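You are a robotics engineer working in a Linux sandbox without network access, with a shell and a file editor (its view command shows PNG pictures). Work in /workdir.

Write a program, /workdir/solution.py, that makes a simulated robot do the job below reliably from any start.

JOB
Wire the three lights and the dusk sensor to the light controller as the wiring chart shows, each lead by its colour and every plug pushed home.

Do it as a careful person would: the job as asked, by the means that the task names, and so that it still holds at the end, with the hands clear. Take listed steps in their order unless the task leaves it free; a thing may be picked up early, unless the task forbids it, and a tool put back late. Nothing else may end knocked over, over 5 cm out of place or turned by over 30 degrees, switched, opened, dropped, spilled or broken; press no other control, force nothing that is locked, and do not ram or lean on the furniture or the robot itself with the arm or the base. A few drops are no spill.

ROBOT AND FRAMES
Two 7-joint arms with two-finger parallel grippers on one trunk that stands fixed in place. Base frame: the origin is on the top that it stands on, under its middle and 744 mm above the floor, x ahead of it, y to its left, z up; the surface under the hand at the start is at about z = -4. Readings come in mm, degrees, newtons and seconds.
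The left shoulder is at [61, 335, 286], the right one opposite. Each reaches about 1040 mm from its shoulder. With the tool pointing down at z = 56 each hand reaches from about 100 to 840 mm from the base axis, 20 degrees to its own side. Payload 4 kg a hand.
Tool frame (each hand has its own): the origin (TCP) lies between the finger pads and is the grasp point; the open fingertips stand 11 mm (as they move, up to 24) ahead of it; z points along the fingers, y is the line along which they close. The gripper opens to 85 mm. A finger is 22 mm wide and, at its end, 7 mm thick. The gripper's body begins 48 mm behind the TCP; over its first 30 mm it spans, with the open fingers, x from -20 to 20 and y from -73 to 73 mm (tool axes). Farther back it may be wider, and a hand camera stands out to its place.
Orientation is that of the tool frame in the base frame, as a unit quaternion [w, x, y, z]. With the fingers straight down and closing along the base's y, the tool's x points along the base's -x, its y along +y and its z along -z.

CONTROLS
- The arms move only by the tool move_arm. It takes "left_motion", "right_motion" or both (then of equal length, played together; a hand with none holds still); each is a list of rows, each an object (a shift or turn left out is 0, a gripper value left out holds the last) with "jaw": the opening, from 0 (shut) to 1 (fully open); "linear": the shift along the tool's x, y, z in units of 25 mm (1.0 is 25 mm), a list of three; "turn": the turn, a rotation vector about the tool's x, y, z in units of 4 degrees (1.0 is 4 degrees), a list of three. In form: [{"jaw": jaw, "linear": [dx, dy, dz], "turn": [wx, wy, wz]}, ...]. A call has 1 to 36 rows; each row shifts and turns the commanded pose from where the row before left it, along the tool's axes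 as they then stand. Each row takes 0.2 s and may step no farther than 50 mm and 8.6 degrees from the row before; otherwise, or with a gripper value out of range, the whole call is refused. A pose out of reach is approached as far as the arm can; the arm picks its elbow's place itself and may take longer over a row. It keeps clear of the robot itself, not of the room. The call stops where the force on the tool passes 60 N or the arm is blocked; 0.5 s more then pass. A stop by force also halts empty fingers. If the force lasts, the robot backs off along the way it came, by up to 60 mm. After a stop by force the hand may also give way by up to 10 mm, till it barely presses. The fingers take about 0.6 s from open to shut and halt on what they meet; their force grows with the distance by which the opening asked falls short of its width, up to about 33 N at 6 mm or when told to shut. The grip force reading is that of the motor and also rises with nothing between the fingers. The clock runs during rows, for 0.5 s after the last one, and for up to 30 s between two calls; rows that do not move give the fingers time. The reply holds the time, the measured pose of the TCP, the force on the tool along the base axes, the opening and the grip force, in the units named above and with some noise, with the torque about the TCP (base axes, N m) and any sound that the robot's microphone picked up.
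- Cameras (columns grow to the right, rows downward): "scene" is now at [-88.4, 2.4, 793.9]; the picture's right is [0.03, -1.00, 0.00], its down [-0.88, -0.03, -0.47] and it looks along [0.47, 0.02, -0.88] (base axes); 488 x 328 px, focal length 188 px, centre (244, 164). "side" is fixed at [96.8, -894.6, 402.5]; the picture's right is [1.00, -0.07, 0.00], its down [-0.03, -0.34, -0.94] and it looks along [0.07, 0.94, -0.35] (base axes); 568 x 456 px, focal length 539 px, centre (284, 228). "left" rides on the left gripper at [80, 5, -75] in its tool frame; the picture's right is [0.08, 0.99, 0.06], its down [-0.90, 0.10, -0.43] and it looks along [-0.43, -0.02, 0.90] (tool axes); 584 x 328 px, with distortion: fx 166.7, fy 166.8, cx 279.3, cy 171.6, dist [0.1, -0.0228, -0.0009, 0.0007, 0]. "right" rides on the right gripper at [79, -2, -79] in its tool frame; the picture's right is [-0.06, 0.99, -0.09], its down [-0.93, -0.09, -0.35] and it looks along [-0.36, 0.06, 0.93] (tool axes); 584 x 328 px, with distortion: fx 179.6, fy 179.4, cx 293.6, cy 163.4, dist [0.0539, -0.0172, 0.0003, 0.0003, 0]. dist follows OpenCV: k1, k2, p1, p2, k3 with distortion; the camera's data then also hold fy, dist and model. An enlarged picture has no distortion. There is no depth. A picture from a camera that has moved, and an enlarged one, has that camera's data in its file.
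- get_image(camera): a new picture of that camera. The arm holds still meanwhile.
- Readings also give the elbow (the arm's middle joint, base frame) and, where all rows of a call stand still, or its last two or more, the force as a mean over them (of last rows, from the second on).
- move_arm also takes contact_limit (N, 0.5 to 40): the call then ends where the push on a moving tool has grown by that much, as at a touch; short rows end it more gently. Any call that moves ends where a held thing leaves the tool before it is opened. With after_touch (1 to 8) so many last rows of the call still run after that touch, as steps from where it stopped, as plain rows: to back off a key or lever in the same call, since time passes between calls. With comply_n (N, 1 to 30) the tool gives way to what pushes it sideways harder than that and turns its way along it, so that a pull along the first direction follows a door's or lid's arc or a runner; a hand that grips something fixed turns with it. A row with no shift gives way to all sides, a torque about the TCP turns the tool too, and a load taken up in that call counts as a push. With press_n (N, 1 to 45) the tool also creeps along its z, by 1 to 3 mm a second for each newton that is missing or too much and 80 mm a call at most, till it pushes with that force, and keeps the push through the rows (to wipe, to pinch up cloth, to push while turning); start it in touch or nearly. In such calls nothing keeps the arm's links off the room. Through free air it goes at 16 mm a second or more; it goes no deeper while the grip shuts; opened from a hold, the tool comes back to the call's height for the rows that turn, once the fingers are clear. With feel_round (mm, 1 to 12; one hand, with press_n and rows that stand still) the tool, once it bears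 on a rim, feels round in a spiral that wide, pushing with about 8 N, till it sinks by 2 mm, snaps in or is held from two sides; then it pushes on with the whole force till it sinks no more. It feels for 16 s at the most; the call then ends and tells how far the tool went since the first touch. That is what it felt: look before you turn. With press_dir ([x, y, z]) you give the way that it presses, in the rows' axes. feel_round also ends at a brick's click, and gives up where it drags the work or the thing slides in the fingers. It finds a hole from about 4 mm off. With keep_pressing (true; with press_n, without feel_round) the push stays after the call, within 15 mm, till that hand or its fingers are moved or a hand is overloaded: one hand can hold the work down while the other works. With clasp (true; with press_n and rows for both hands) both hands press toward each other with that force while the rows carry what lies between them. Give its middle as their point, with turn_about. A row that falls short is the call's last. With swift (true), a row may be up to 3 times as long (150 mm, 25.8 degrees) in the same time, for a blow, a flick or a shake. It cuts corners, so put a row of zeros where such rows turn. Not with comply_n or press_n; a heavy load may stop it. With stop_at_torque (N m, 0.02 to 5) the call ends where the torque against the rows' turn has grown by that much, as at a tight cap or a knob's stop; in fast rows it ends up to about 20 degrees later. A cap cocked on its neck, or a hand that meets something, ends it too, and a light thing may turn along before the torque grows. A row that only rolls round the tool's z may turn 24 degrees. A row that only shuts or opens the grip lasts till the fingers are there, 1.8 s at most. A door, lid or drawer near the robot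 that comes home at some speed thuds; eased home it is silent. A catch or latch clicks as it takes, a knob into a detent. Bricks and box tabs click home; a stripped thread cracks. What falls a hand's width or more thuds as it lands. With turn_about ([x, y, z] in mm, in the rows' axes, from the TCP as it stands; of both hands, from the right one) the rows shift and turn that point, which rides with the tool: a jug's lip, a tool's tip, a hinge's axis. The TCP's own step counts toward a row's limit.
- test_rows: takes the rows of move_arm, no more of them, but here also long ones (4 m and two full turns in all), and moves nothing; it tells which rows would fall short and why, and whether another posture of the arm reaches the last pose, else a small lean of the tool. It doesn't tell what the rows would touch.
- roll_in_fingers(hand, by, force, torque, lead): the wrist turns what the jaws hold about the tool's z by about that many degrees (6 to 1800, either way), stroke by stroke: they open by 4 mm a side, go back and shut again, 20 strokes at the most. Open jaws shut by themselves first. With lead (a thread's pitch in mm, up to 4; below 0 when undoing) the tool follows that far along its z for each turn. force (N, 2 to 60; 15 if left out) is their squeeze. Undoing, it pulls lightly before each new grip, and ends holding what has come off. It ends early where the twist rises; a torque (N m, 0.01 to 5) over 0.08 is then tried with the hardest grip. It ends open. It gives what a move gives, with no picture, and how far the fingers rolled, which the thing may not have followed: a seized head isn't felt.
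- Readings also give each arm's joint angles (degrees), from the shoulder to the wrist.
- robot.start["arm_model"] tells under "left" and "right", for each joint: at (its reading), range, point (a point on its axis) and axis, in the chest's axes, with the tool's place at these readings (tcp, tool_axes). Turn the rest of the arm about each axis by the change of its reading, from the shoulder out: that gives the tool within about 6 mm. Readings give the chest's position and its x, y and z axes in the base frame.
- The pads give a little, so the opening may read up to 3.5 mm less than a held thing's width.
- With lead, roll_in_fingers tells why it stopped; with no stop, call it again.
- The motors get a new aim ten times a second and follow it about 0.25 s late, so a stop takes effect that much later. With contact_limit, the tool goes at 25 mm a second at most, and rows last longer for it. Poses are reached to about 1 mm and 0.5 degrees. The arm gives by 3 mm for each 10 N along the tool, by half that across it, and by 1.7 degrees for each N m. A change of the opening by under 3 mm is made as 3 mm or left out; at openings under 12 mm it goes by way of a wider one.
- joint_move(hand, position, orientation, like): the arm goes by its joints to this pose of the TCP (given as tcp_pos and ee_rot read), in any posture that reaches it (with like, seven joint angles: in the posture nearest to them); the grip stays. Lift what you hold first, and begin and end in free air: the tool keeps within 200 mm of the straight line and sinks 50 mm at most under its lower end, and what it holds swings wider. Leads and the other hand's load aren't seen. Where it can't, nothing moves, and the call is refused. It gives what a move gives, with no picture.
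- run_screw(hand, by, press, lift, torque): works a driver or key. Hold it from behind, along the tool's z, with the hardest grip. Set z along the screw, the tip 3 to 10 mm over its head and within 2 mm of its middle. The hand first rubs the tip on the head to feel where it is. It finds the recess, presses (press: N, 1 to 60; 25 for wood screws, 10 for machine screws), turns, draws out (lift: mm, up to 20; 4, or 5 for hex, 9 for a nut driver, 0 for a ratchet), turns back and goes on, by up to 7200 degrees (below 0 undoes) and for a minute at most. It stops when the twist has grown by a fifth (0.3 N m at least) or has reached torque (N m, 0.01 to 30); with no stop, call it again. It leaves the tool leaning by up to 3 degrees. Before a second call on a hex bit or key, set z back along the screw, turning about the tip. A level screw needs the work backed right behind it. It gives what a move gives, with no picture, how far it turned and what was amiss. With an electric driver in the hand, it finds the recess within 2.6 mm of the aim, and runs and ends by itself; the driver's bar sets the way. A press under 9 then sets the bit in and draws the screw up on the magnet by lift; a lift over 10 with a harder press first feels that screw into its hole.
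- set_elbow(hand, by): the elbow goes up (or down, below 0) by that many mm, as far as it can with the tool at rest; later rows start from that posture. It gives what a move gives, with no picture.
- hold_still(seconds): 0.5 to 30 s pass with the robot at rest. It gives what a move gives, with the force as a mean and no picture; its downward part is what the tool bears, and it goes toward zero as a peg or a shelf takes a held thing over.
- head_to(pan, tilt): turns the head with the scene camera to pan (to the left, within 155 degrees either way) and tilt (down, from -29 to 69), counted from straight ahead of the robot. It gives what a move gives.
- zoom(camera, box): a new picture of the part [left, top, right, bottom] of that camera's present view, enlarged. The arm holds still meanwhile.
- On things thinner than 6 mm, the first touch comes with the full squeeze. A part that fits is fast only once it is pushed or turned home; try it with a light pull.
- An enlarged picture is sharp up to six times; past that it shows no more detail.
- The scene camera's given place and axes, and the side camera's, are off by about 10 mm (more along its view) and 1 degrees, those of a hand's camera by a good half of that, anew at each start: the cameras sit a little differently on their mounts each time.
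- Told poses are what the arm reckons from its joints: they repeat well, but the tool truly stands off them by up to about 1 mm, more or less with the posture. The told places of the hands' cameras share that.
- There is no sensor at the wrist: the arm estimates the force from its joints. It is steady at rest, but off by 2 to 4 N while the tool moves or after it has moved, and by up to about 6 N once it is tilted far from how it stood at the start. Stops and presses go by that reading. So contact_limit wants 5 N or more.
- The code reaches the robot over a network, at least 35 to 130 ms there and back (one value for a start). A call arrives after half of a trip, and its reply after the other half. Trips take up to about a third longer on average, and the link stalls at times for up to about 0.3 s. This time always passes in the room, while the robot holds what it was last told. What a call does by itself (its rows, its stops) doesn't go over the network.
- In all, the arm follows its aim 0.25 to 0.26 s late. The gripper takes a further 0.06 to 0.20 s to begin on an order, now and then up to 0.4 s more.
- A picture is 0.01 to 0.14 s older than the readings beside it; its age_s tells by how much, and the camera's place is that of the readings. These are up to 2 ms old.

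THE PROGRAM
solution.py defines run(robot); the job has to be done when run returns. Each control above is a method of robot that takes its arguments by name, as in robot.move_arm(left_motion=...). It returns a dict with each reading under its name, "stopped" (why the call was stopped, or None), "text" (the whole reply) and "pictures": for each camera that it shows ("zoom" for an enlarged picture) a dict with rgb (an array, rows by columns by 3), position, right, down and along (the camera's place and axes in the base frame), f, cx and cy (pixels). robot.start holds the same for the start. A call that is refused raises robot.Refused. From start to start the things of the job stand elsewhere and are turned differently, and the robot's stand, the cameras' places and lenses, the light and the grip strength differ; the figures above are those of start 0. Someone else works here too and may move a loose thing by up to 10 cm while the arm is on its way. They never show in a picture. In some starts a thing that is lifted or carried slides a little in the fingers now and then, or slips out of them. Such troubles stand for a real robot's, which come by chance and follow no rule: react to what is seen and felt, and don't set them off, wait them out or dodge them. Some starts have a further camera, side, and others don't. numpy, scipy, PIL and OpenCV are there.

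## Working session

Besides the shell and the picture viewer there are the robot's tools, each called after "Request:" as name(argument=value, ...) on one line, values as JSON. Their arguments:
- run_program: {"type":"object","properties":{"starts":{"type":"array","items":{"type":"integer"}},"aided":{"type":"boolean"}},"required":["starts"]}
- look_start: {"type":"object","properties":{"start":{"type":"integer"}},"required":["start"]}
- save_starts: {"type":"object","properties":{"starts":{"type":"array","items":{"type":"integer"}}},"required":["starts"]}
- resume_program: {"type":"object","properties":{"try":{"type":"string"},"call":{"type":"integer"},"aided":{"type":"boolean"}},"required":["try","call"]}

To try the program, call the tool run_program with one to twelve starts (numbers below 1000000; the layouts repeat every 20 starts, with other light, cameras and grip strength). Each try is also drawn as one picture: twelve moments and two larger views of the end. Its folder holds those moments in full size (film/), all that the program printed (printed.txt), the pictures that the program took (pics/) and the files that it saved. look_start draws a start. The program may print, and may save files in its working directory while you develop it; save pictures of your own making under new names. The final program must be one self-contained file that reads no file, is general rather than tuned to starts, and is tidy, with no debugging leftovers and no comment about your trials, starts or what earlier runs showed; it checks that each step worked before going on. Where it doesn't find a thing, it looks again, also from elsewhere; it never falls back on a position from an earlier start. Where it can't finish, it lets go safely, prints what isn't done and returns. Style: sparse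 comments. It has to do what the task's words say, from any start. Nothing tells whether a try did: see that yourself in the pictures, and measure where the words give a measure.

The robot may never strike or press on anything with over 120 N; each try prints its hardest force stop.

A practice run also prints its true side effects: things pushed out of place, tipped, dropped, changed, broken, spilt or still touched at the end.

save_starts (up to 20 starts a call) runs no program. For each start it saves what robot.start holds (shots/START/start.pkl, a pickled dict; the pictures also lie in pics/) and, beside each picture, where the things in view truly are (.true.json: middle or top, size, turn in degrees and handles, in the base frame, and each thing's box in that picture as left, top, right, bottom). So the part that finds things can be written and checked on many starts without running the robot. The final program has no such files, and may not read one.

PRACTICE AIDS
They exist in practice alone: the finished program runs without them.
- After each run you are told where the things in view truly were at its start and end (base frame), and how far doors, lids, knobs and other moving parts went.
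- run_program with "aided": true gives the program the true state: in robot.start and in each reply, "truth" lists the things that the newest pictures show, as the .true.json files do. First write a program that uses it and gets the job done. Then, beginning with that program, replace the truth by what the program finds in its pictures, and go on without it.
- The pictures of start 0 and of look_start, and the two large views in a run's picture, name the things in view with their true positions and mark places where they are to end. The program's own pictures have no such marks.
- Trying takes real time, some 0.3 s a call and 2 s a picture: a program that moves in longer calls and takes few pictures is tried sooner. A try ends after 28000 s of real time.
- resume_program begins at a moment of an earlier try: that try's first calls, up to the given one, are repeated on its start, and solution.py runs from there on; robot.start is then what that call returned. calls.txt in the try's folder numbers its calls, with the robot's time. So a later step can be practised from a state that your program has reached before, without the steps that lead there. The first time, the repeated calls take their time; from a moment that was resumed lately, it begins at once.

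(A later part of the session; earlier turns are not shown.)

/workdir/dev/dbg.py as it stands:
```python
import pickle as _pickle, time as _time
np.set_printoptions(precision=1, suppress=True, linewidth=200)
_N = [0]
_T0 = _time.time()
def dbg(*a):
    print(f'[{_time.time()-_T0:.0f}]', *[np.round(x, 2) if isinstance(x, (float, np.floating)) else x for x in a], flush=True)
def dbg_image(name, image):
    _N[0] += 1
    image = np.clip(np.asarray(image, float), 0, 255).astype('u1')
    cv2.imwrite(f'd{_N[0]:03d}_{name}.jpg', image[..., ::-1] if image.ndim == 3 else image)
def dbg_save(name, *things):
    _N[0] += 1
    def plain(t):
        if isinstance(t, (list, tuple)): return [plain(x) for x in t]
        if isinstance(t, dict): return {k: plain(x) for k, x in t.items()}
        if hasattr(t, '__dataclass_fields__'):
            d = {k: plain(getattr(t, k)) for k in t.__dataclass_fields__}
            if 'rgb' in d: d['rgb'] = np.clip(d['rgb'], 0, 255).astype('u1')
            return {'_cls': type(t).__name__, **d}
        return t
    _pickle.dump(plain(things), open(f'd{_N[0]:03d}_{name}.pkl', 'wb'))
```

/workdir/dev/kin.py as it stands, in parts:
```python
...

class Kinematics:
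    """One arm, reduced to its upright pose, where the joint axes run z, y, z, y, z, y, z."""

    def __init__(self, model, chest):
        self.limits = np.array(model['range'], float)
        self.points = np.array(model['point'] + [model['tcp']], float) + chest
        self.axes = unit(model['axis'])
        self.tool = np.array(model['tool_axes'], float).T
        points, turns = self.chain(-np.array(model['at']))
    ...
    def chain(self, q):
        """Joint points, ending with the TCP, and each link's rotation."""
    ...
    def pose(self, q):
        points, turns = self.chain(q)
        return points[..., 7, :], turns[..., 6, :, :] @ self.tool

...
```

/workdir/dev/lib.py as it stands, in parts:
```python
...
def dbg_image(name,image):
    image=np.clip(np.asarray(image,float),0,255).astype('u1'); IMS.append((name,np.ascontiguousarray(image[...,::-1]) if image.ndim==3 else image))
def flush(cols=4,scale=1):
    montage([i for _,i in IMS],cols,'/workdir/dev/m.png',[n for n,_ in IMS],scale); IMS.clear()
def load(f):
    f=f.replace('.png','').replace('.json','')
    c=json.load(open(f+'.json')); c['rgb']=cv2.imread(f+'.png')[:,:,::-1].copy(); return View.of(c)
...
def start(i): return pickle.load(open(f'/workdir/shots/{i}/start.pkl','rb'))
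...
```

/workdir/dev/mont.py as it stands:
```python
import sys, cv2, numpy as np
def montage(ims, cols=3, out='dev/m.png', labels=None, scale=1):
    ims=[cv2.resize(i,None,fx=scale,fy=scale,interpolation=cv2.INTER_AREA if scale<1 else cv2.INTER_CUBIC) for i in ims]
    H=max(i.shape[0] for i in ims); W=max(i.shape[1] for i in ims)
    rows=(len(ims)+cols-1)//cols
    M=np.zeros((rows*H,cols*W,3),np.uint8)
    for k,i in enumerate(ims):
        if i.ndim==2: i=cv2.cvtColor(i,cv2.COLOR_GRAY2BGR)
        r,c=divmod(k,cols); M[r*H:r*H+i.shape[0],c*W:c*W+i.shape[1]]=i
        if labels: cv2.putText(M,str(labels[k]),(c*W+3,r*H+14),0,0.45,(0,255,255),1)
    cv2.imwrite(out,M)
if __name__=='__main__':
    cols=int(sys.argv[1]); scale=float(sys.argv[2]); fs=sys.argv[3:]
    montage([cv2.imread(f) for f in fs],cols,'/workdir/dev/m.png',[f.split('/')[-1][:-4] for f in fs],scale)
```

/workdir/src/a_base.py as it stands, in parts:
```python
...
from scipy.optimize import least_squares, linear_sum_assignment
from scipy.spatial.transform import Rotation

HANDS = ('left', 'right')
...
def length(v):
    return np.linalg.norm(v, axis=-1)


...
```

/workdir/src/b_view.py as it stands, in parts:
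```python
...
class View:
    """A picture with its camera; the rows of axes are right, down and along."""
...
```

View /workdir/dev/m.png

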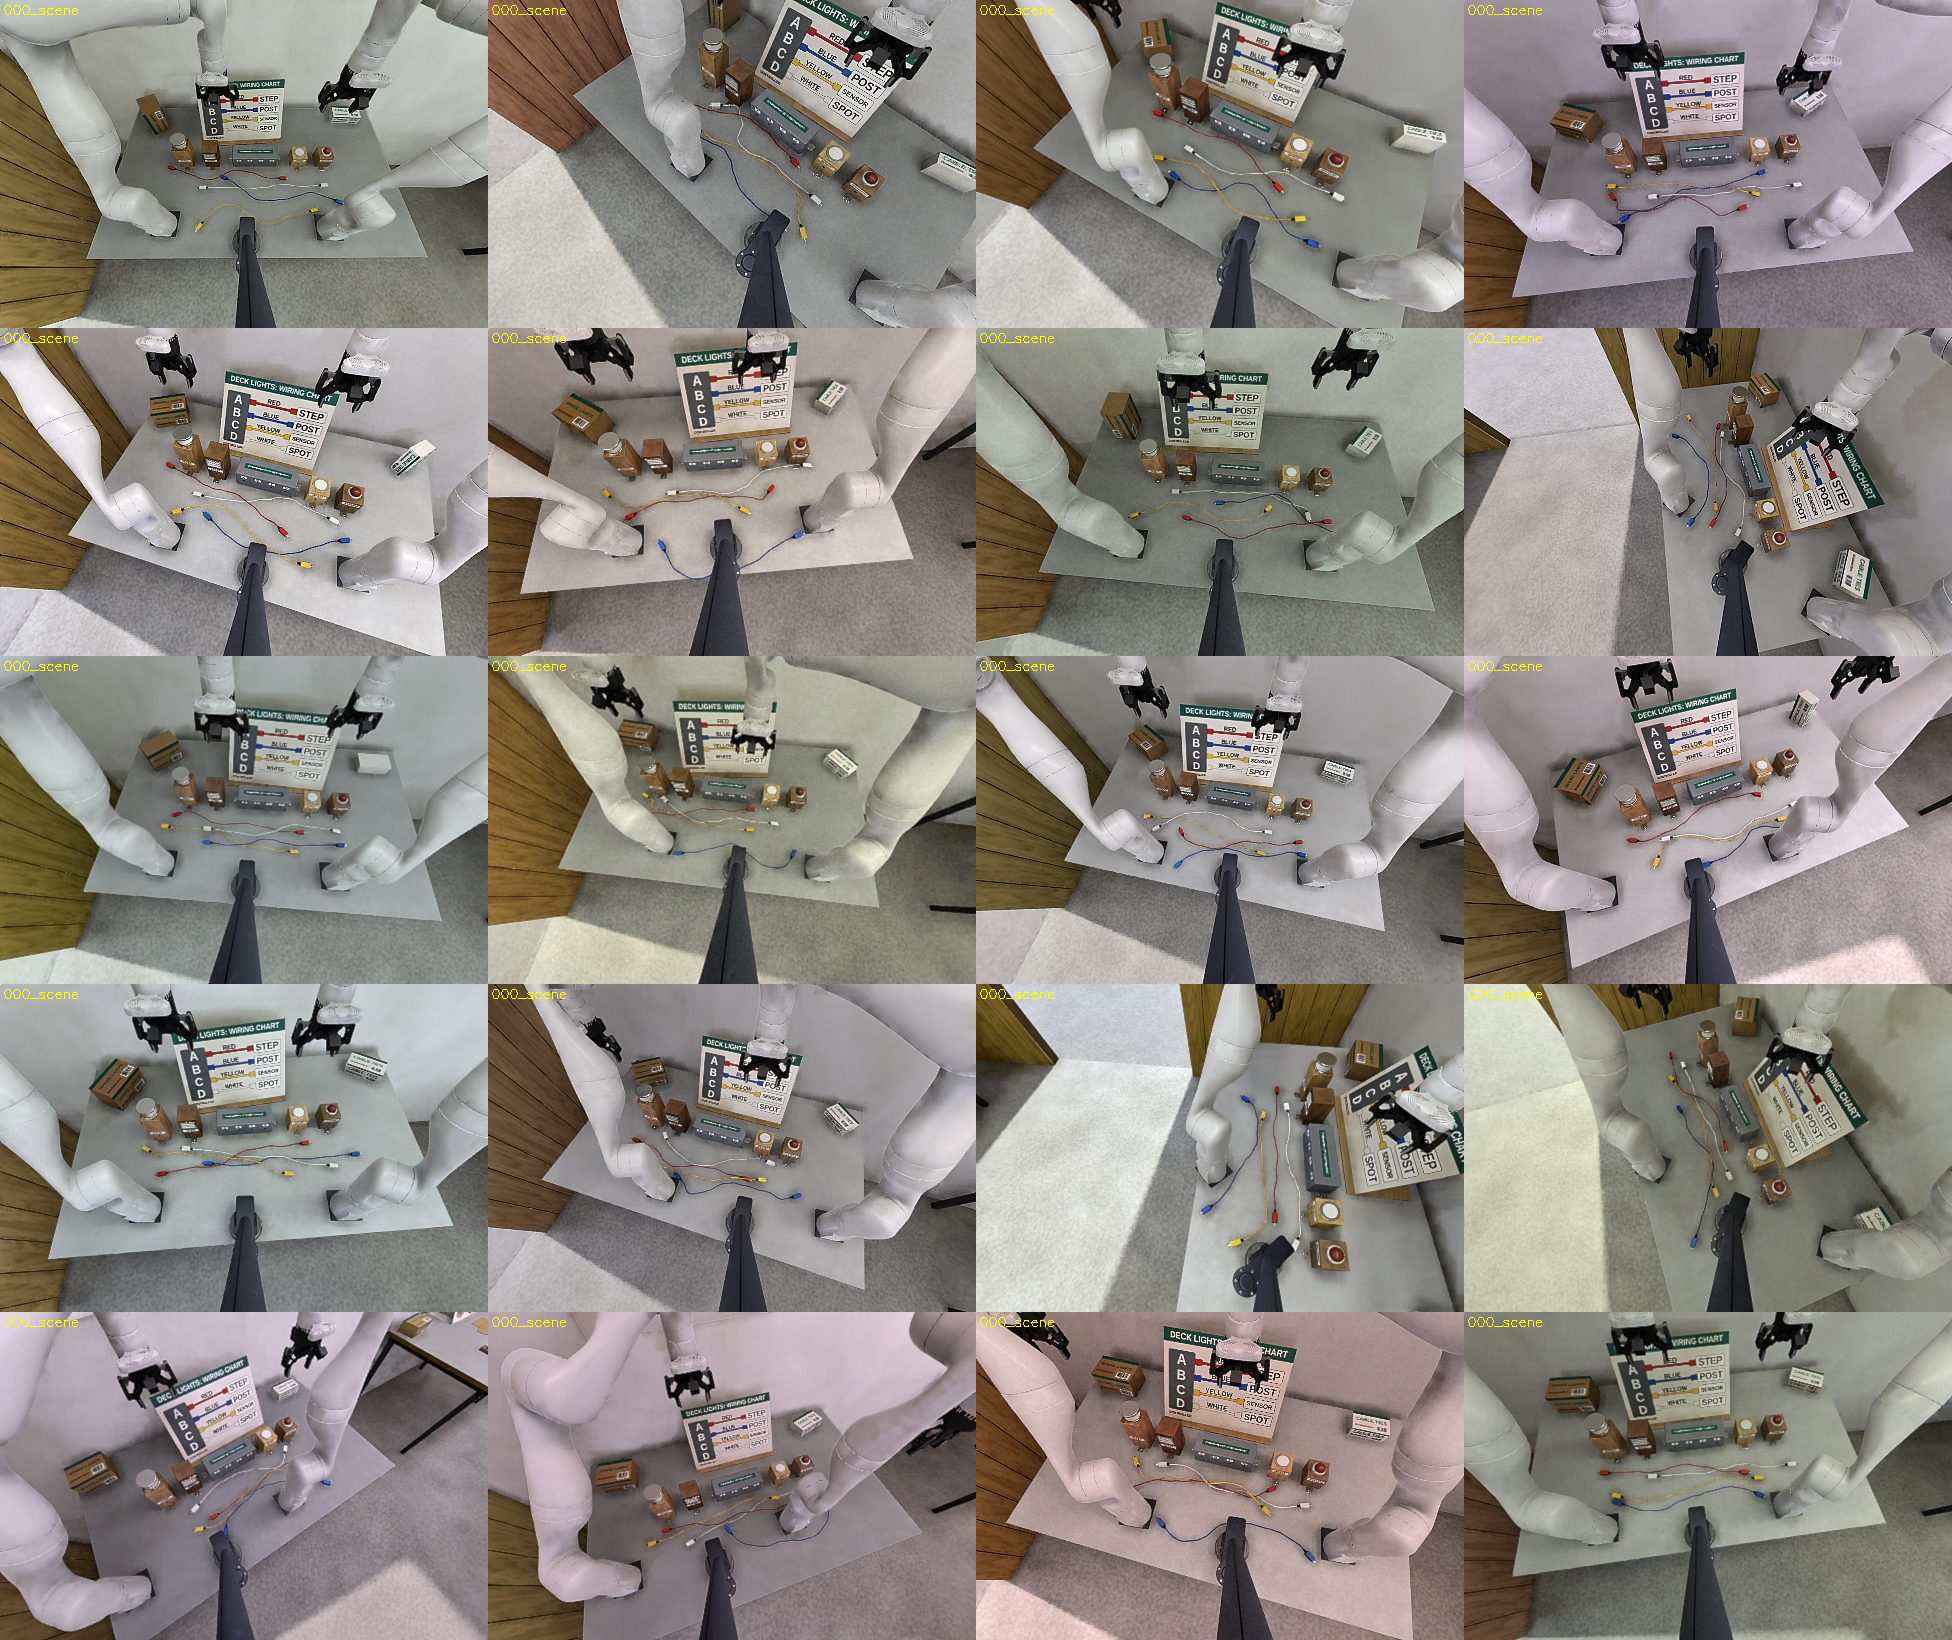

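```bash
cd /workdir && python3 dev/mont.py 3 1 runs/006_start0/pics/{005,009,014,035,037,039,040,043,044}_zoom.png runs/007_start0/pics/{046,048,055,061,068,069}_zoom.png runs/004_start0/pics/{018_right,047_left,052_left}.png
```

```text
(no output)
```

View /workdir/dev/m.png

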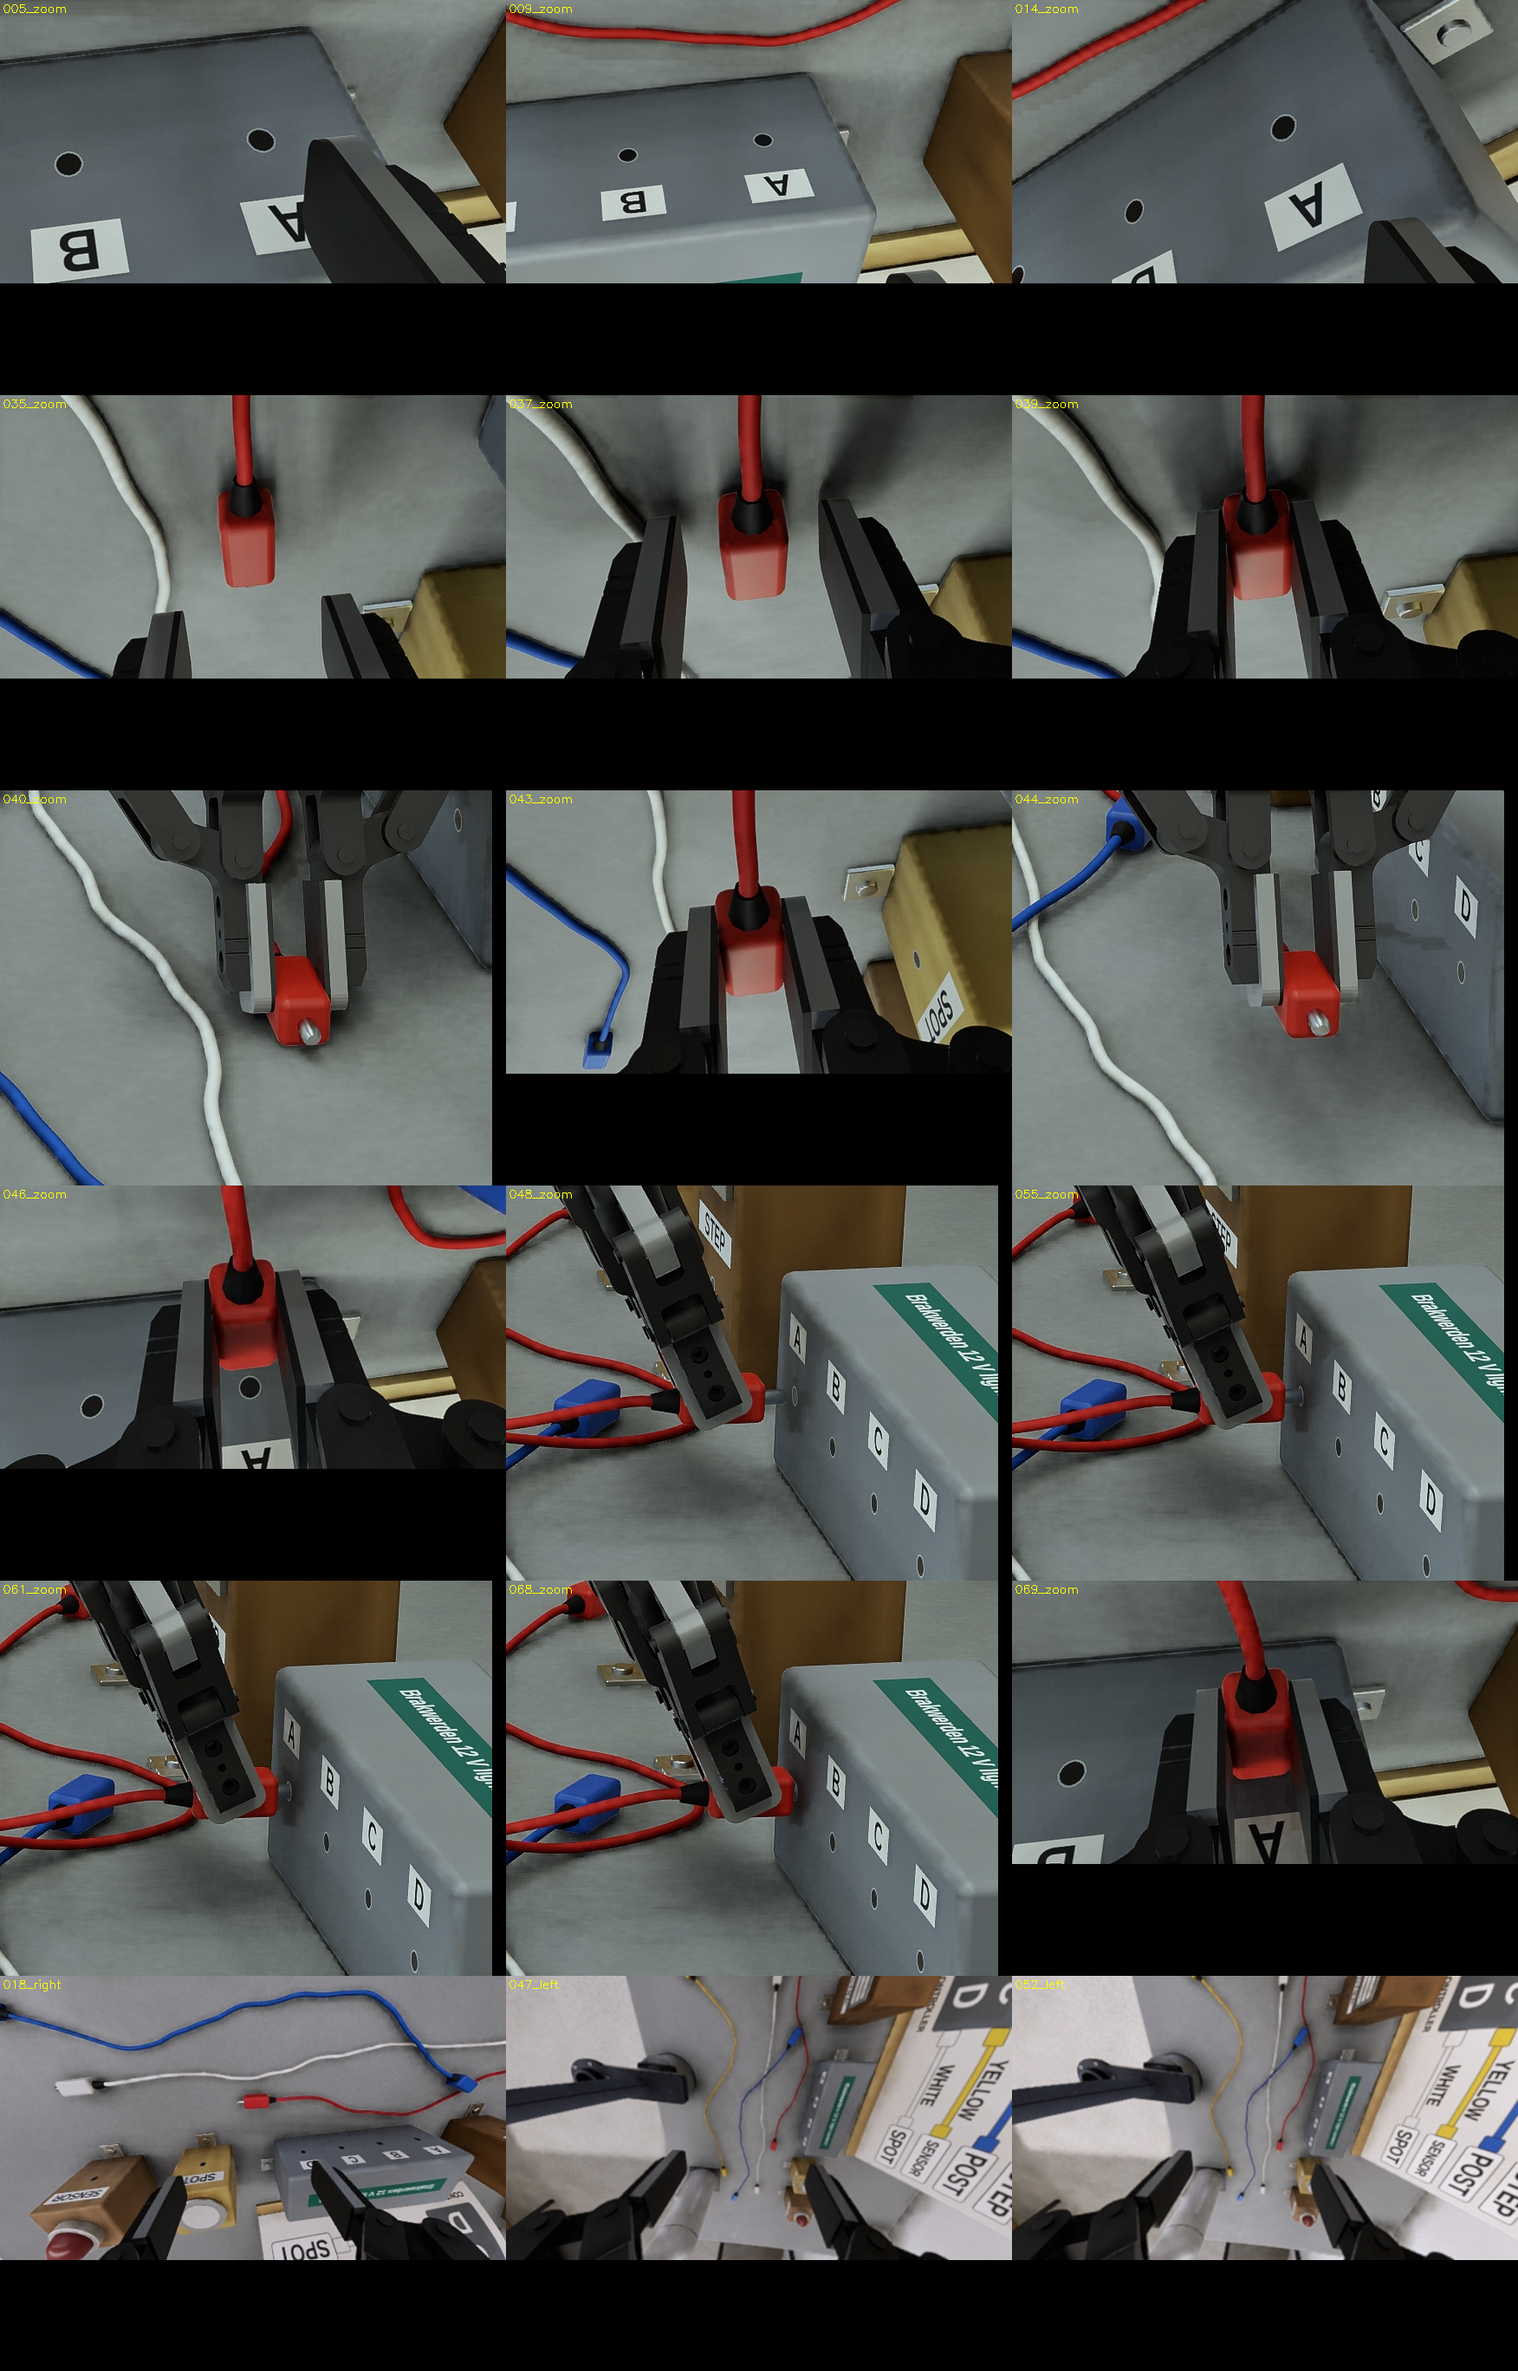

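```bash
cd /workdir && python3 -c "
import pickle,numpy as np
s=pickle.load(open('shots/0/start.pkl','rb'))
for h in ('left','right'):
    print(h,s['arm_model'][h])
print(s['text'])
for i in range(20):
    s=pickle.load(open(f'shots/{i}/start.pkl','rb'))
    print(i,s['chest position'],np.round(s['chest axes'][0],2),s['head pan, tilt'],s['left_joint angles'],s['right_joint angles'],s['left_tcp_pos'],s['right_tcp_pos'], s['pictures']['scene']['f'], np.round(s['pictures']['scene']['position']))
"; cut -c1-230 runs/007_start0/printed.txt | head -50; cat runs/009_start101/pics/003_zoom.json runs/009_start101/pics/002_scene.json
```

```text
left {'at': [6.44, 23.29, -33.79, 85.94, 13.16, 74.8, 138.49], 'range': [[-175.0, 175.0], [-126.0, 126.0], [-175.0, 175.0], [2.0, 145.0], [-175.0, 175.0], [-117.0, 117.0], [-175.0, 175.0]], 'point': [[60.0, 330.0, -128.3], [60.6, 335.3, 0.0], [144.0, 332.4, 193.3], [222.8, 318.1, 387.9], [369.5, 179.9, 334.6], [445.9, 112.0, 306.8], [445.7, 111.8, 139.3]], 'axis': [[0.0, 0.0, -1.0], [0.1121, 0.9937, 0.0], [0.3928, -0.0443, 0.9185], [0.6009, 0.7685, -0.2199], [0.7223, -0.6398, -0.2626], [0.663, 0.7486, -0.0003], [-0.0005, 0.0001, -1.0]], 'slides': [False, False, False, False, False, False, False], 'tcp': [445.6, 111.8, -2.7], 'tool_axes': [[-1.0, 0.0005, 0.0005], [0.0005, 1.0, 0.0001], [-0.0005, 0.0001, -1.0]]}
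right {'at': [115.06, -30.81, 69.64, 100.17, 28.67, 91.37, 132.31], 'range': [[-175.0, 175.0], [-126.0, 126.0], [-175.0, 175.0], [2.0, 145.0], [-175.0, 175.0], [-117.0, 117.0], [-175.0, 175.0]], 'point': [[60.0, -330.0, -128.3], [64.9, -327.7, 0.0], [116.3, -422.6, 180.7], [157.7, -516.5, 364.5], [293.8, -358.7, 372.5], [365.0, -280.3, 375.0], [364.8, -280.1, 207.5]], 'axis': [[0.0, 0.0, 1.0], [-0.9059, -0.4236, 0.0], [-0.2169, 0.4639, -0.8589], [-0.6563, 0.582, 0.4801], [-0.6729, -0.7393, -0.0237], [-0.7395, 0.6731, 0.0005], [0.0005, -0.0003, 1.0]], 'slides': [False, False, False, False, False, False, False], 'tcp': [364.7, -280.1, 65.5], 'tool_axes': [[-1.0, -0.0001, 0.0005], [-0.0001, 1.0, 0.0003], [-0.0005, 0.0003, -1.0]]}
time: 0.0
left_tcp_pos: [445.6, 111.8, 283.1]
left_ee_rot: [0.0, 0.0, 1.0, 0.0]
left_contact_force: [0.0, 0.0, 0.0]
left_torque: [0.0, 0.0, 0.0]
left_finger_gap: 85.2
left_grip_force: 0.0
left_joint angles: [6.4, 23.3, -33.8, 85.9, 13.2, 74.8, 138.5]
left_elbow: [223.0, 318.0, 673.9]
right_tcp_pos: [364.7, -280.0, 351.4]
right_ee_rot: [0.0, 0.0, 1.0, 0.0]
right_contact_force: [0.0, 0.0, 0.0]
right_torque: [0.0, 0.0, 0.0]
right_finger_gap: 85.2
right_grip_force: 0.1
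right_joint angles: [115.1, -30.8, 69.6, 100.2, 28.7, 91.4, 132.3]
right_elbow: [157.9, -517.0, 649.9]
chest position: [-0.2, -0.0, 286.0]
chest axes: [[1.0, 0.0, 0.0], [0.0, 1.0, 0.0], [0.0, 0.0, 1.0]]
head pan, tilt: [2.0, 61.9]
0 [-0.2, -0.0, 286.0] [1. 0. 0.] [2.0, 61.9] [6.4, 23.3, -33.8, 85.9, 13.2, 74.8, 138.5] [115.1, -30.8, 69.6, 100.2, 28.7, 91.4, 132.3] [445.6, 111.8, 283.1] [364.7, -280.0, 351.4] 188.5 [-88.   2. 794.]
1 [-0.1, 0.1, 285.8] [ 1. -0.  0.] [37.5, 68.7] [0.2, 7.6, 32.5, 95.7, -4.1, 78.0, -147.0] [50.3, 23.2, 2.1, 67.7, -0.7, 89.0, 131.7] [380.0, 497.9, 326.8] [375.1, 33.3, 357.6] 253.5 [-111.   38.  786.]
2 [0.0, -0.0, 285.8] [1. 0. 0.] [23.3, 65.6] [-31.8, 21.8, 12.8, 81.8, -4.8, 76.8, -135.2] [47.8, 22.3, -0.3, 73.0, 0.1, 84.7, 132.0] [413.7, 629.0, 294.5] [375.5, 21.5, 336.8] 239.7 [-99.  26. 789.]
3 [-0.1, 0.2, 285.8] [1. 0. 0.] [-2.1, 61.0] [-1.3, 15.4, -34.4, 79.8, 8.6, 87.4, 147.5] [-46.3, 42.4, -90.5, 95.7, 42.5, 86.1, 132.0] [429.1, 164.1, 369.4] [451.2, -303.3, 274.6] 224.0 [-87.  -3. 795.]
4 [0.1, 0.0, 285.8] [1. 0. 0.] [12.4, 63.5] [-47.6, 43.2, -86.3, 82.8, 43.1, 92.6, 145.2] [-2.0, 18.6, -39.8, 79.8, 11.8, 85.7, 142.7] [497.9, 363.7, 306.4] [435.9, -146.2, 354.4] 219.0 [-92.  15. 792.]
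5 [0.1, 0.2, 285.9] [1. 0. 0.] [-6.1, 69.9] [128.3, -23.3, 86.3, 91.7, 23.2, 89.9, 137.6] [-1.9, 20.5, -38.5, 90.6, 13.1, 73.5, 141.4] [396.5, 232.0, 367.7] [435.6, -147.9, 284.0] 221.6 [-101.   -6.  785.]
6 [0.0, -0.1, 285.7] [1. 0. 0.] [3.2, 63.8] [18.3, 10.1, -22.7, 85.8, 3.9, 84.8, 139.2] [-36.2, 26.2, -69.2, 79.9, 24.4, 90.3, 149.1] [361.7, 102.6, 363.3] [466.6, -277.8, 360.2] 219.1 [-91.   4. 792.]
7 [-0.1, 0.1, 285.8] [1. 0. 0.] [36.5, 65.6] [12.6, 11.7, 45.6, 89.1, -8.4, 82.8, -146.5] [49.8, 23.1, 2.0, 74.2, -0.8, 82.6, 132.1] [412.6, 484.0, 347.0] [375.3, 29.5, 322.9] 184.3 [-107.   39.  789.]
8 [0.1, 0.2, 285.9] [1. 0. 0.] [4.8, 65.2] [21.3, 11.2, -20.2, 86.4, 3.8, 83.2, 138.2] [-42.6, 35.9, -83.6, 89.3, 35.8, 86.7, 138.0] [364.1, 94.6, 352.2] [461.4, -288.3, 307.2] 207.0 [-93.   6. 790.]
9 [0.1, -0.0, 285.9] [1. 0. 0.] [10.1, 67.1] [27.5, 16.3, 63.2, 93.9, -14.8, 79.0, -142.3] [47.2, 23.3, 0.0, 83.8, 0.0, 73.0, 132.7] [421.3, 464.3, 316.9] [376.0, 13.5, 270.5] 183.0 [-97.  11. 788.]
10 [-0.1, 0.0, 285.7] [ 1. -0.  0.] [8.5, 66.6] [-48.2, 39.9, -91.0, 82.9, 40.2, 96.0, 142.0] [17.4, 22.8, -22.2, 77.6, 8.5, 81.2, 140.7] [470.7, 338.7, 340.4] [451.8, -85.9, 317.8] 187.6 [-96.  10. 788.]
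11 [-0.1, 0.1, 286.0] [1. 0. 0.] [-15.3, 66.6] [32.8, 30.2, -14.0, 55.1, 7.1, 95.4, 135.7] [-19.4, 11.7, 21.6, 86.5, -4.3, 82.5, -138.7] [459.8, -1.6, 371.3] [380.2, -565.2, 346.9] 216.9 [-98. -17. 788.]
12 [0.1, 0.1, 285.8] [1. 0. 0.] [0.1, 64.7] [-28.1, 24.5, -73.9, 86.5, 23.7, 86.4, 134.2] [-24.2, 17.4, -58.7, 91.1, 15.1, 79.9, 144.0] [420.0, 189.1, 345.7] [414.2, -199.8, 326.7] 232.7 [-92.   0. 790.]
13 [-0.1, -0.2, 285.6] [1. 0. 0.] [12.8, 63.0] [-17.8, 29.8, 33.6, 78.2, -16.4, 76.8, -128.4] [49.4, 22.3, 2.0, 70.8, -0.8, 86.9, 132.6] [455.1, 636.8, 266.2] [375.3, 24.1, 348.9] 195.6 [-92.  16. 793.]
14 [-0.1, -0.0, 285.5] [ 1. -0.  0.] [51.4, 62.7] [-9.4, 24.7, 35.8, 77.5, -14.3, 82.2, -135.3] [50.0, 24.4, 0.8, 74.5, -0.4, 81.0, 130.8] [462.4, 579.9, 313.1] [374.2, 39.3, 310.7] 228.8 [-116.   55.  793.]
15 [-0.0, 0.0, 285.8] [ 1. -0.  0.] [23.2, 65.8] [6.8, 14.4, 34.8, 88.8, -8.3, 79.3, -151.4] [46.7, 21.3, 0.1, 78.9, 0.0, 79.9, 133.3] [442.9, 465.7, 324.3] [376.1, 6.8, 313.1] 225.8 [-99.  26. 789.]
16 [-0.2, -0.2, 285.8] [ 1. -0.  0.] [-30.0, 63.3] [44.5, 33.6, 3.8, 47.9, -2.1, 98.6, 138.4] [-9.6, 11.8, 27.5, 89.9, -5.4, 79.7, -142.4] [457.9, -41.0, 373.9] [394.9, -534.5, 330.0] 190.8 [-100.  -35.  792.]
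17 [-0.1, -0.0, 285.5] [ 1. -0.  0.] [-18.9, 60.1] [47.2, 38.0, 3.7, 39.1, -2.4, 103.0, 135.3] [-88.0, 4.8, 2.1, 95.0, -0.2, 80.1, -89.9] [452.6, -77.8, 378.1] [61.7, -675.9, 341.9] 194.7 [-90. -24. 796.]
18 [-0.0, -0.0, 285.8] [1. 0. 0.] [9.2, 65.1] [-24.2, 24.7, 22.2, 81.1, -9.4, 76.0, -133.2] [52.2, 25.7, 2.5, 72.7, -1.0, 81.6, 130.3] [432.8, 626.1, 280.7] [372.4, 52.6, 309.6] 240.9 [-94.  11. 790.]
19 [0.1, -0.0, 285.8] [ 1. -0.  0.] [-8.6, 68.8] [19.2, 22.8, -20.6, 74.1, 7.9, 84.4, 140.9] [-45.8, 35.1, -85.3, 89.9, 34.9, 87.3, 139.7] [452.7, 80.2, 335.6] [453.3, -299.9, 313.7] 213.8 [-99.  -9. 786.]
keys ['stopped', 'text', 'time', 'left_tcp_pos', 'left_ee_rot', 'left_contact_force', 'left_torque', 'left_finger_gap', 'left_grip_force', 'left_joint angles', 'left_elbow', 'right_tcp_pos', 'right_ee_rot', 'right_contact_force', 
 t 44.7 [274.4, 37.7, 73.7] [0.213, -0.011, 0.977, 0.005] F [1.3, -1.4, -0.5] gap 15.1 32.2 q [78.3, 33.6, 2.4, 119.9, 50.7, 29.4, 59.5] None []
 t 45.5 [275.0, 38.5, 53.1] [0.217, -0.011, 0.976, 0.001] F [2.9, -0.8, -0.4] gap 15.1 32.6 q [80.4, 36.8, 4.8, 120.1, 53.6, 27.0, 55.3] None []
 t 46.5 [296.8, 39.1, 53.3] [0.216, -0.012, 0.976, 0.001] F [2.8, -1.0, -0.4] gap 15.1 33.0 q [77.0, 37.1, 4.5, 118.9, 54.0, 26.4, 58.3] None []
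-1.5 t 47.4 [298.0, 39.3, 53.5] [0.217, -0.011, 0.976, 0.001] F [3.0, -0.9, -0.7] gap 15.1 32.8 q [76.9, 37.2, 4.5, 118.8, 54.0, 26.4, 58.4] None []
-0.1 t 48.3 [299.4, 39.3, 53.5] [0.217, -0.011, 0.976, 0.001] F [1.8, -0.7, -1.2] gap 15.1 32.9 q [76.7, 37.2, 4.6, 118.7, 54.1, 26.3, 58.5] None []
0.7 t 49.1 [300.2, 39.3, 53.2] [0.217, -0.012, 0.976, 0.001] F [-0.5, 0.0, -0.5] gap 15.1 32.6 q [76.4, 37.2, 4.5, 118.6, 54.0, 26.4, 58.8] None []
2.0 t 49.9 [301.5, 39.6, 53.6] [0.216, -0.011, 0.976, 0.0] F [-1.7, -0.2, -0.5] gap 15.1 33.0 q [76.2, 37.2, 4.3, 118.6, 53.9, 26.4, 59.1] None []
2.4 t 50.8 [301.9, 39.5, 53.5] [0.216, -0.012, 0.976, 0.0] F [-3.4, -0.8, 0.2] gap 15.1 32.8 q [75.9, 37.2, 4.2, 118.5, 53.9, 26.4, 59.4] None []
2.9 t 51.7 [302.4, 39.4, 53.6] [0.215, -0.013, 0.977, 0.0] F [-5.2, -1.6, 1.0] gap 15.1 32.8 q [75.7, 37.2, 4.1, 118.4, 53.8, 26.4, 59.7] None []
3.2 t 52.6 [302.7, 39.4, 53.8] [0.214, -0.013, 0.977, 0.0] F [-7.3, -2.1, 1.6] gap 15.1 32.6 q [75.5, 37.1, 3.9, 118.4, 53.7, 26.5, 59.9] None []
3.7 t 53.4 [303.2, 39.4, 53.8] [0.213, -0.013, 0.977, 0.0] F [-8.9, -2.3, 2.1] gap 15.1 32.7 q [75.2, 37.1, 3.8, 118.3, 53.6, 26.5, 60.2] None []
4.3 t 54.2 [303.8, 39.3, 53.8] [0.212, -0.014, 0.977, 0.0] F [-11.3, -2.8, 2.4] gap 15.1 32.4 q [75.0, 37.1, 3.6, 118.2, 53.5, 26.5, 60.4] None []
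4.7 t 55.2 [304.2, 39.3, 53.8] [0.211, -0.014, 0.977, 0.0] F [-12.7, -3.3, 2.7] gap 15.1 33.6 q [74.8, 37.1, 3.5, 118.2, 53.4, 26.5, 60.7] None []
4.9 t 56.0 [304.4, 39.3, 53.8] [0.211, -0.015, 0.977, 0.0] F [-14.3, -3.9, 2.9] gap 15.1 33.0 q [74.6, 37.1, 3.3, 118.1, 53.3, 26.6, 61.0] None []
5.4 t 56.9 [304.9, 39.3, 53.9] [0.21, -0.014, 0.977, -0.001] F [-15.8, -4.3, 3.2] gap 15.1 32.8 q [74.4, 37.1, 3.2, 118.1, 53.2, 26.6, 61.2] None []
5.5 t 57.7 [305.0, 39.1, 54.0] [0.21, -0.015, 0.978, -0.001] F [-17.9, -4.9, 3.9] gap 15.1 32.8 q [74.2, 37.1, 3.0, 118.0, 53.1, 26.7, 61.5] None []
7.8 t 58.5 [307.3, 39.4, 53.9] [0.21, -0.015, 0.978, -0.001] F [-17.9, -4.3, 3.4] gap 15.1 32.8 q [73.7, 37.1, 2.9, 117.8, 53.0, 26.6, 61.9] None []
{"position": [-108.4, 33.2, 785.9], "right": [0.5416, -0.8406, 0.0], "down": [-0.7835, -0.5048, -0.3624], "along": [0.3046, 0.1963, -0.932], "f": 627.6, "cx": 680.3, "cy": 463.4, "age_s": 0.046}{"position": [-108.4, 33.2, 785.9], "right": [0.5416, -0.8406, 0.0], "down": [-0.7835, -0.5048, -0.3624], "along": [0.3046, 0.1963, -0.932], "f": 208.6, "cx": 244.0, "cy": 164.0, "age_s": 0.053}
```

```bash
cd /workdir && python3 - <<'EOF'
import re
k=open('dev/kin.py').read()
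k=k[k.index('class Kinematics'):]
open('src/f_space.py','w').write('''# ---------------------------------------------------------------- the robot's body and the room

'''+k+'''

def ball_row(start, end, radius, count):
    start, end = np.asarray(start, float)[..., None, :], np.asarray(end, float)[..., None, :]
    centres = start + np.linspace(0, 1, count)[:, None] * (end - start)
    return np.concatenate([centres, np.full(centres.shape[:-1] + (1,), radius)], -1)


def gripper_balls(gap):
    """The gripper in its tool frame, as rows of centre and radius."""
    y = gap / 2
    finger = [(x, y + out, z, r) for side, out, z, r in [(7, 4, 19, 4.5), (4.5, 7, 5, 8), (4.5, 7, -9, 8), (4, 17, -28, 15)]
              for x in (-side, side)]
    finger += [(0, 15, -42, 22), (0, 38 + y / 2, -48, 20), (0, 46 + y / 3, -70, 22)]
    finger = np.array(finger)
    return np.vstack([finger, finger * [1, -1, 1, 1], [(0, 0, -88, 39), (0, 0, -120, 46), (-38, 0, -106, 27)]])


def hand_balls(p, R, gap):
    balls = np.vstack([gripper_balls(gap), [(0, 0, -160, 48), (79, 0, -98, 28), (55, 0, -118, 22),
                                            (54, -22, -155, 33), (54, 22, -155, 33)]])
    centres = p[..., None, :] + balls[:, :3] @ np.swapaxes(R, -1, -2)
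    return np.concatenate([centres, np.broadcast_to(balls[:, 3:], centres.shape[:-1] + (1,))], -1)


def link_balls(points):
    """The upper arm, and the forearm with the wrist."""
    shoulder, elbow, wrist, flange = (points[..., j, :] for j in (1, 3, 5, 6))
    return (np.concatenate([ball_row(shoulder, elbow, 58, 8), ball_row(elbow, elbow, 72, 1)], -2),
            np.concatenate([ball_row(elbow, wrist, 52, 7), ball_row(wrist, wrist, 64, 1),
                            ball_row(wrist, 0.3 * wrist + 0.7 * flange, 48, 4)], -2))


@dataclass
class Space:
    """Obstacles: balls, and boxes given as middle, axes and half sizes."""
    balls: np.ndarray
    boxes: list

    def plus(self, *balls):
        return Space(np.vstack([self.balls, *balls]), self.boxes)

    def distance(self, points):
        flat = points.reshape(-1, 3)
        gap = (cdist(flat, self.balls[:, :3]) - self.balls[:, 3]).min(1)
        for middle, axes, half in self.boxes:
            outside = np.maximum(np.abs((flat - middle) @ axes.T) - half, 0)
            gap = np.minimum(gap, np.sqrt((outside * outside) @ np.ones(3)))
        return gap.reshape(points.shape[:-1])

    def clearance(self, balls):
        return (self.distance(balls[..., :3]) - balls[..., 3]).min(-1)

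    def hides(self, eye, points):
        rays = points.reshape(-1, 3) - eye
        far, to_ball = length(rays)[:, None], self.balls[:, :3] - eye
        along = (rays / far).astype('f4') @ to_ball.T.astype('f4')
        tangent = np.sqrt(np.maximum(length(to_ball) ** 2 - self.balls[:, 3] ** 2, 0))
        hidden = ((along > tangent) & (along < far + self.balls[:, 3] / 2)).any(1)
        for middle, axes, half in self.boxes:
            start, step = axes @ (eye - middle), rays @ axes.T + 1e-9
            a, b = (-half - start) / step, (half - start) / step
            hidden |= np.maximum(np.minimum(a, b).max(1), 0) < np.minimum(np.maximum(a, b).min(1), 1)
        return hidden.reshape(points.shape[:-1])


def robot_stand(feet):
    """The camera mast and the arms' fixed columns."""
    balls = [ball_row([0, 0, 5], [0, 0, 45], 52, 3), ball_row([0, 0, 110], [-135, 0, 700], 36, 20)]
    boxes = [(np.array([-15., 0, 90]), np.eye(3), np.array([94, 29, 24]))]
    for x, y, _ in feet:
        balls += [ball_row([x, y, 10], [x, y, 240], 52, 10), ball_row([x, y, 286], [x, y, 286], 68, 1)]
        boxes.append((np.array([x, y, -3]), np.eye(3), np.array([58, 58, 6])))
    return Space(np.vstack(balls), boxes)


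''')
s=open('src/a_base.py').read()
s=s.replace("from scipy.spatial.transform","from scipy.sparse import coo_matrix\nfrom scipy.sparse.csgraph import dijkstra\nfrom scipy.spatial.distance import cdist\nfrom scipy.spatial.transform")
open('src/a_base.py','w').write(s)
EOF
cat > dev/t1.py <<'EOF'
exec(open('/workdir/dev/lib.py').read())
for i in (0,7,14,16):
    s=start(i)
    K={h:Kinematics(s['arm_model'][h],np.array(s['chest position'])) for h in HANDS}
    S=robot_stand([K[h].points[0] for h in HANDS])
    for h in HANDS:
        q=np.array(s[h+'_joint angles']); P,_=K[h].chain(q)
        S=S.plus(*link_balls(P),hand_balls(*K[h].pose(q),85))
    for c in ('scene','side'):
        if c not in s['pictures']: continue
        v=View.of(s['pictures'][c]); W,H=v.size
        px=np.stack(np.meshgrid(np.arange(0,W,.5),np.arange(0,H,.5)),-1)
        m=S.hides(v.position,v.position+v.ray(px)*2000)
        im=cv2.resize(v.rgb,None,fx=2,fy=2)
        im[m^ndimage.binary_erosion(m)]=(255,0,0)
        dbg_image(c,im)
flush(2,0.85)
EOF
python3 dev/t1.py
```

```text
(no output)
```

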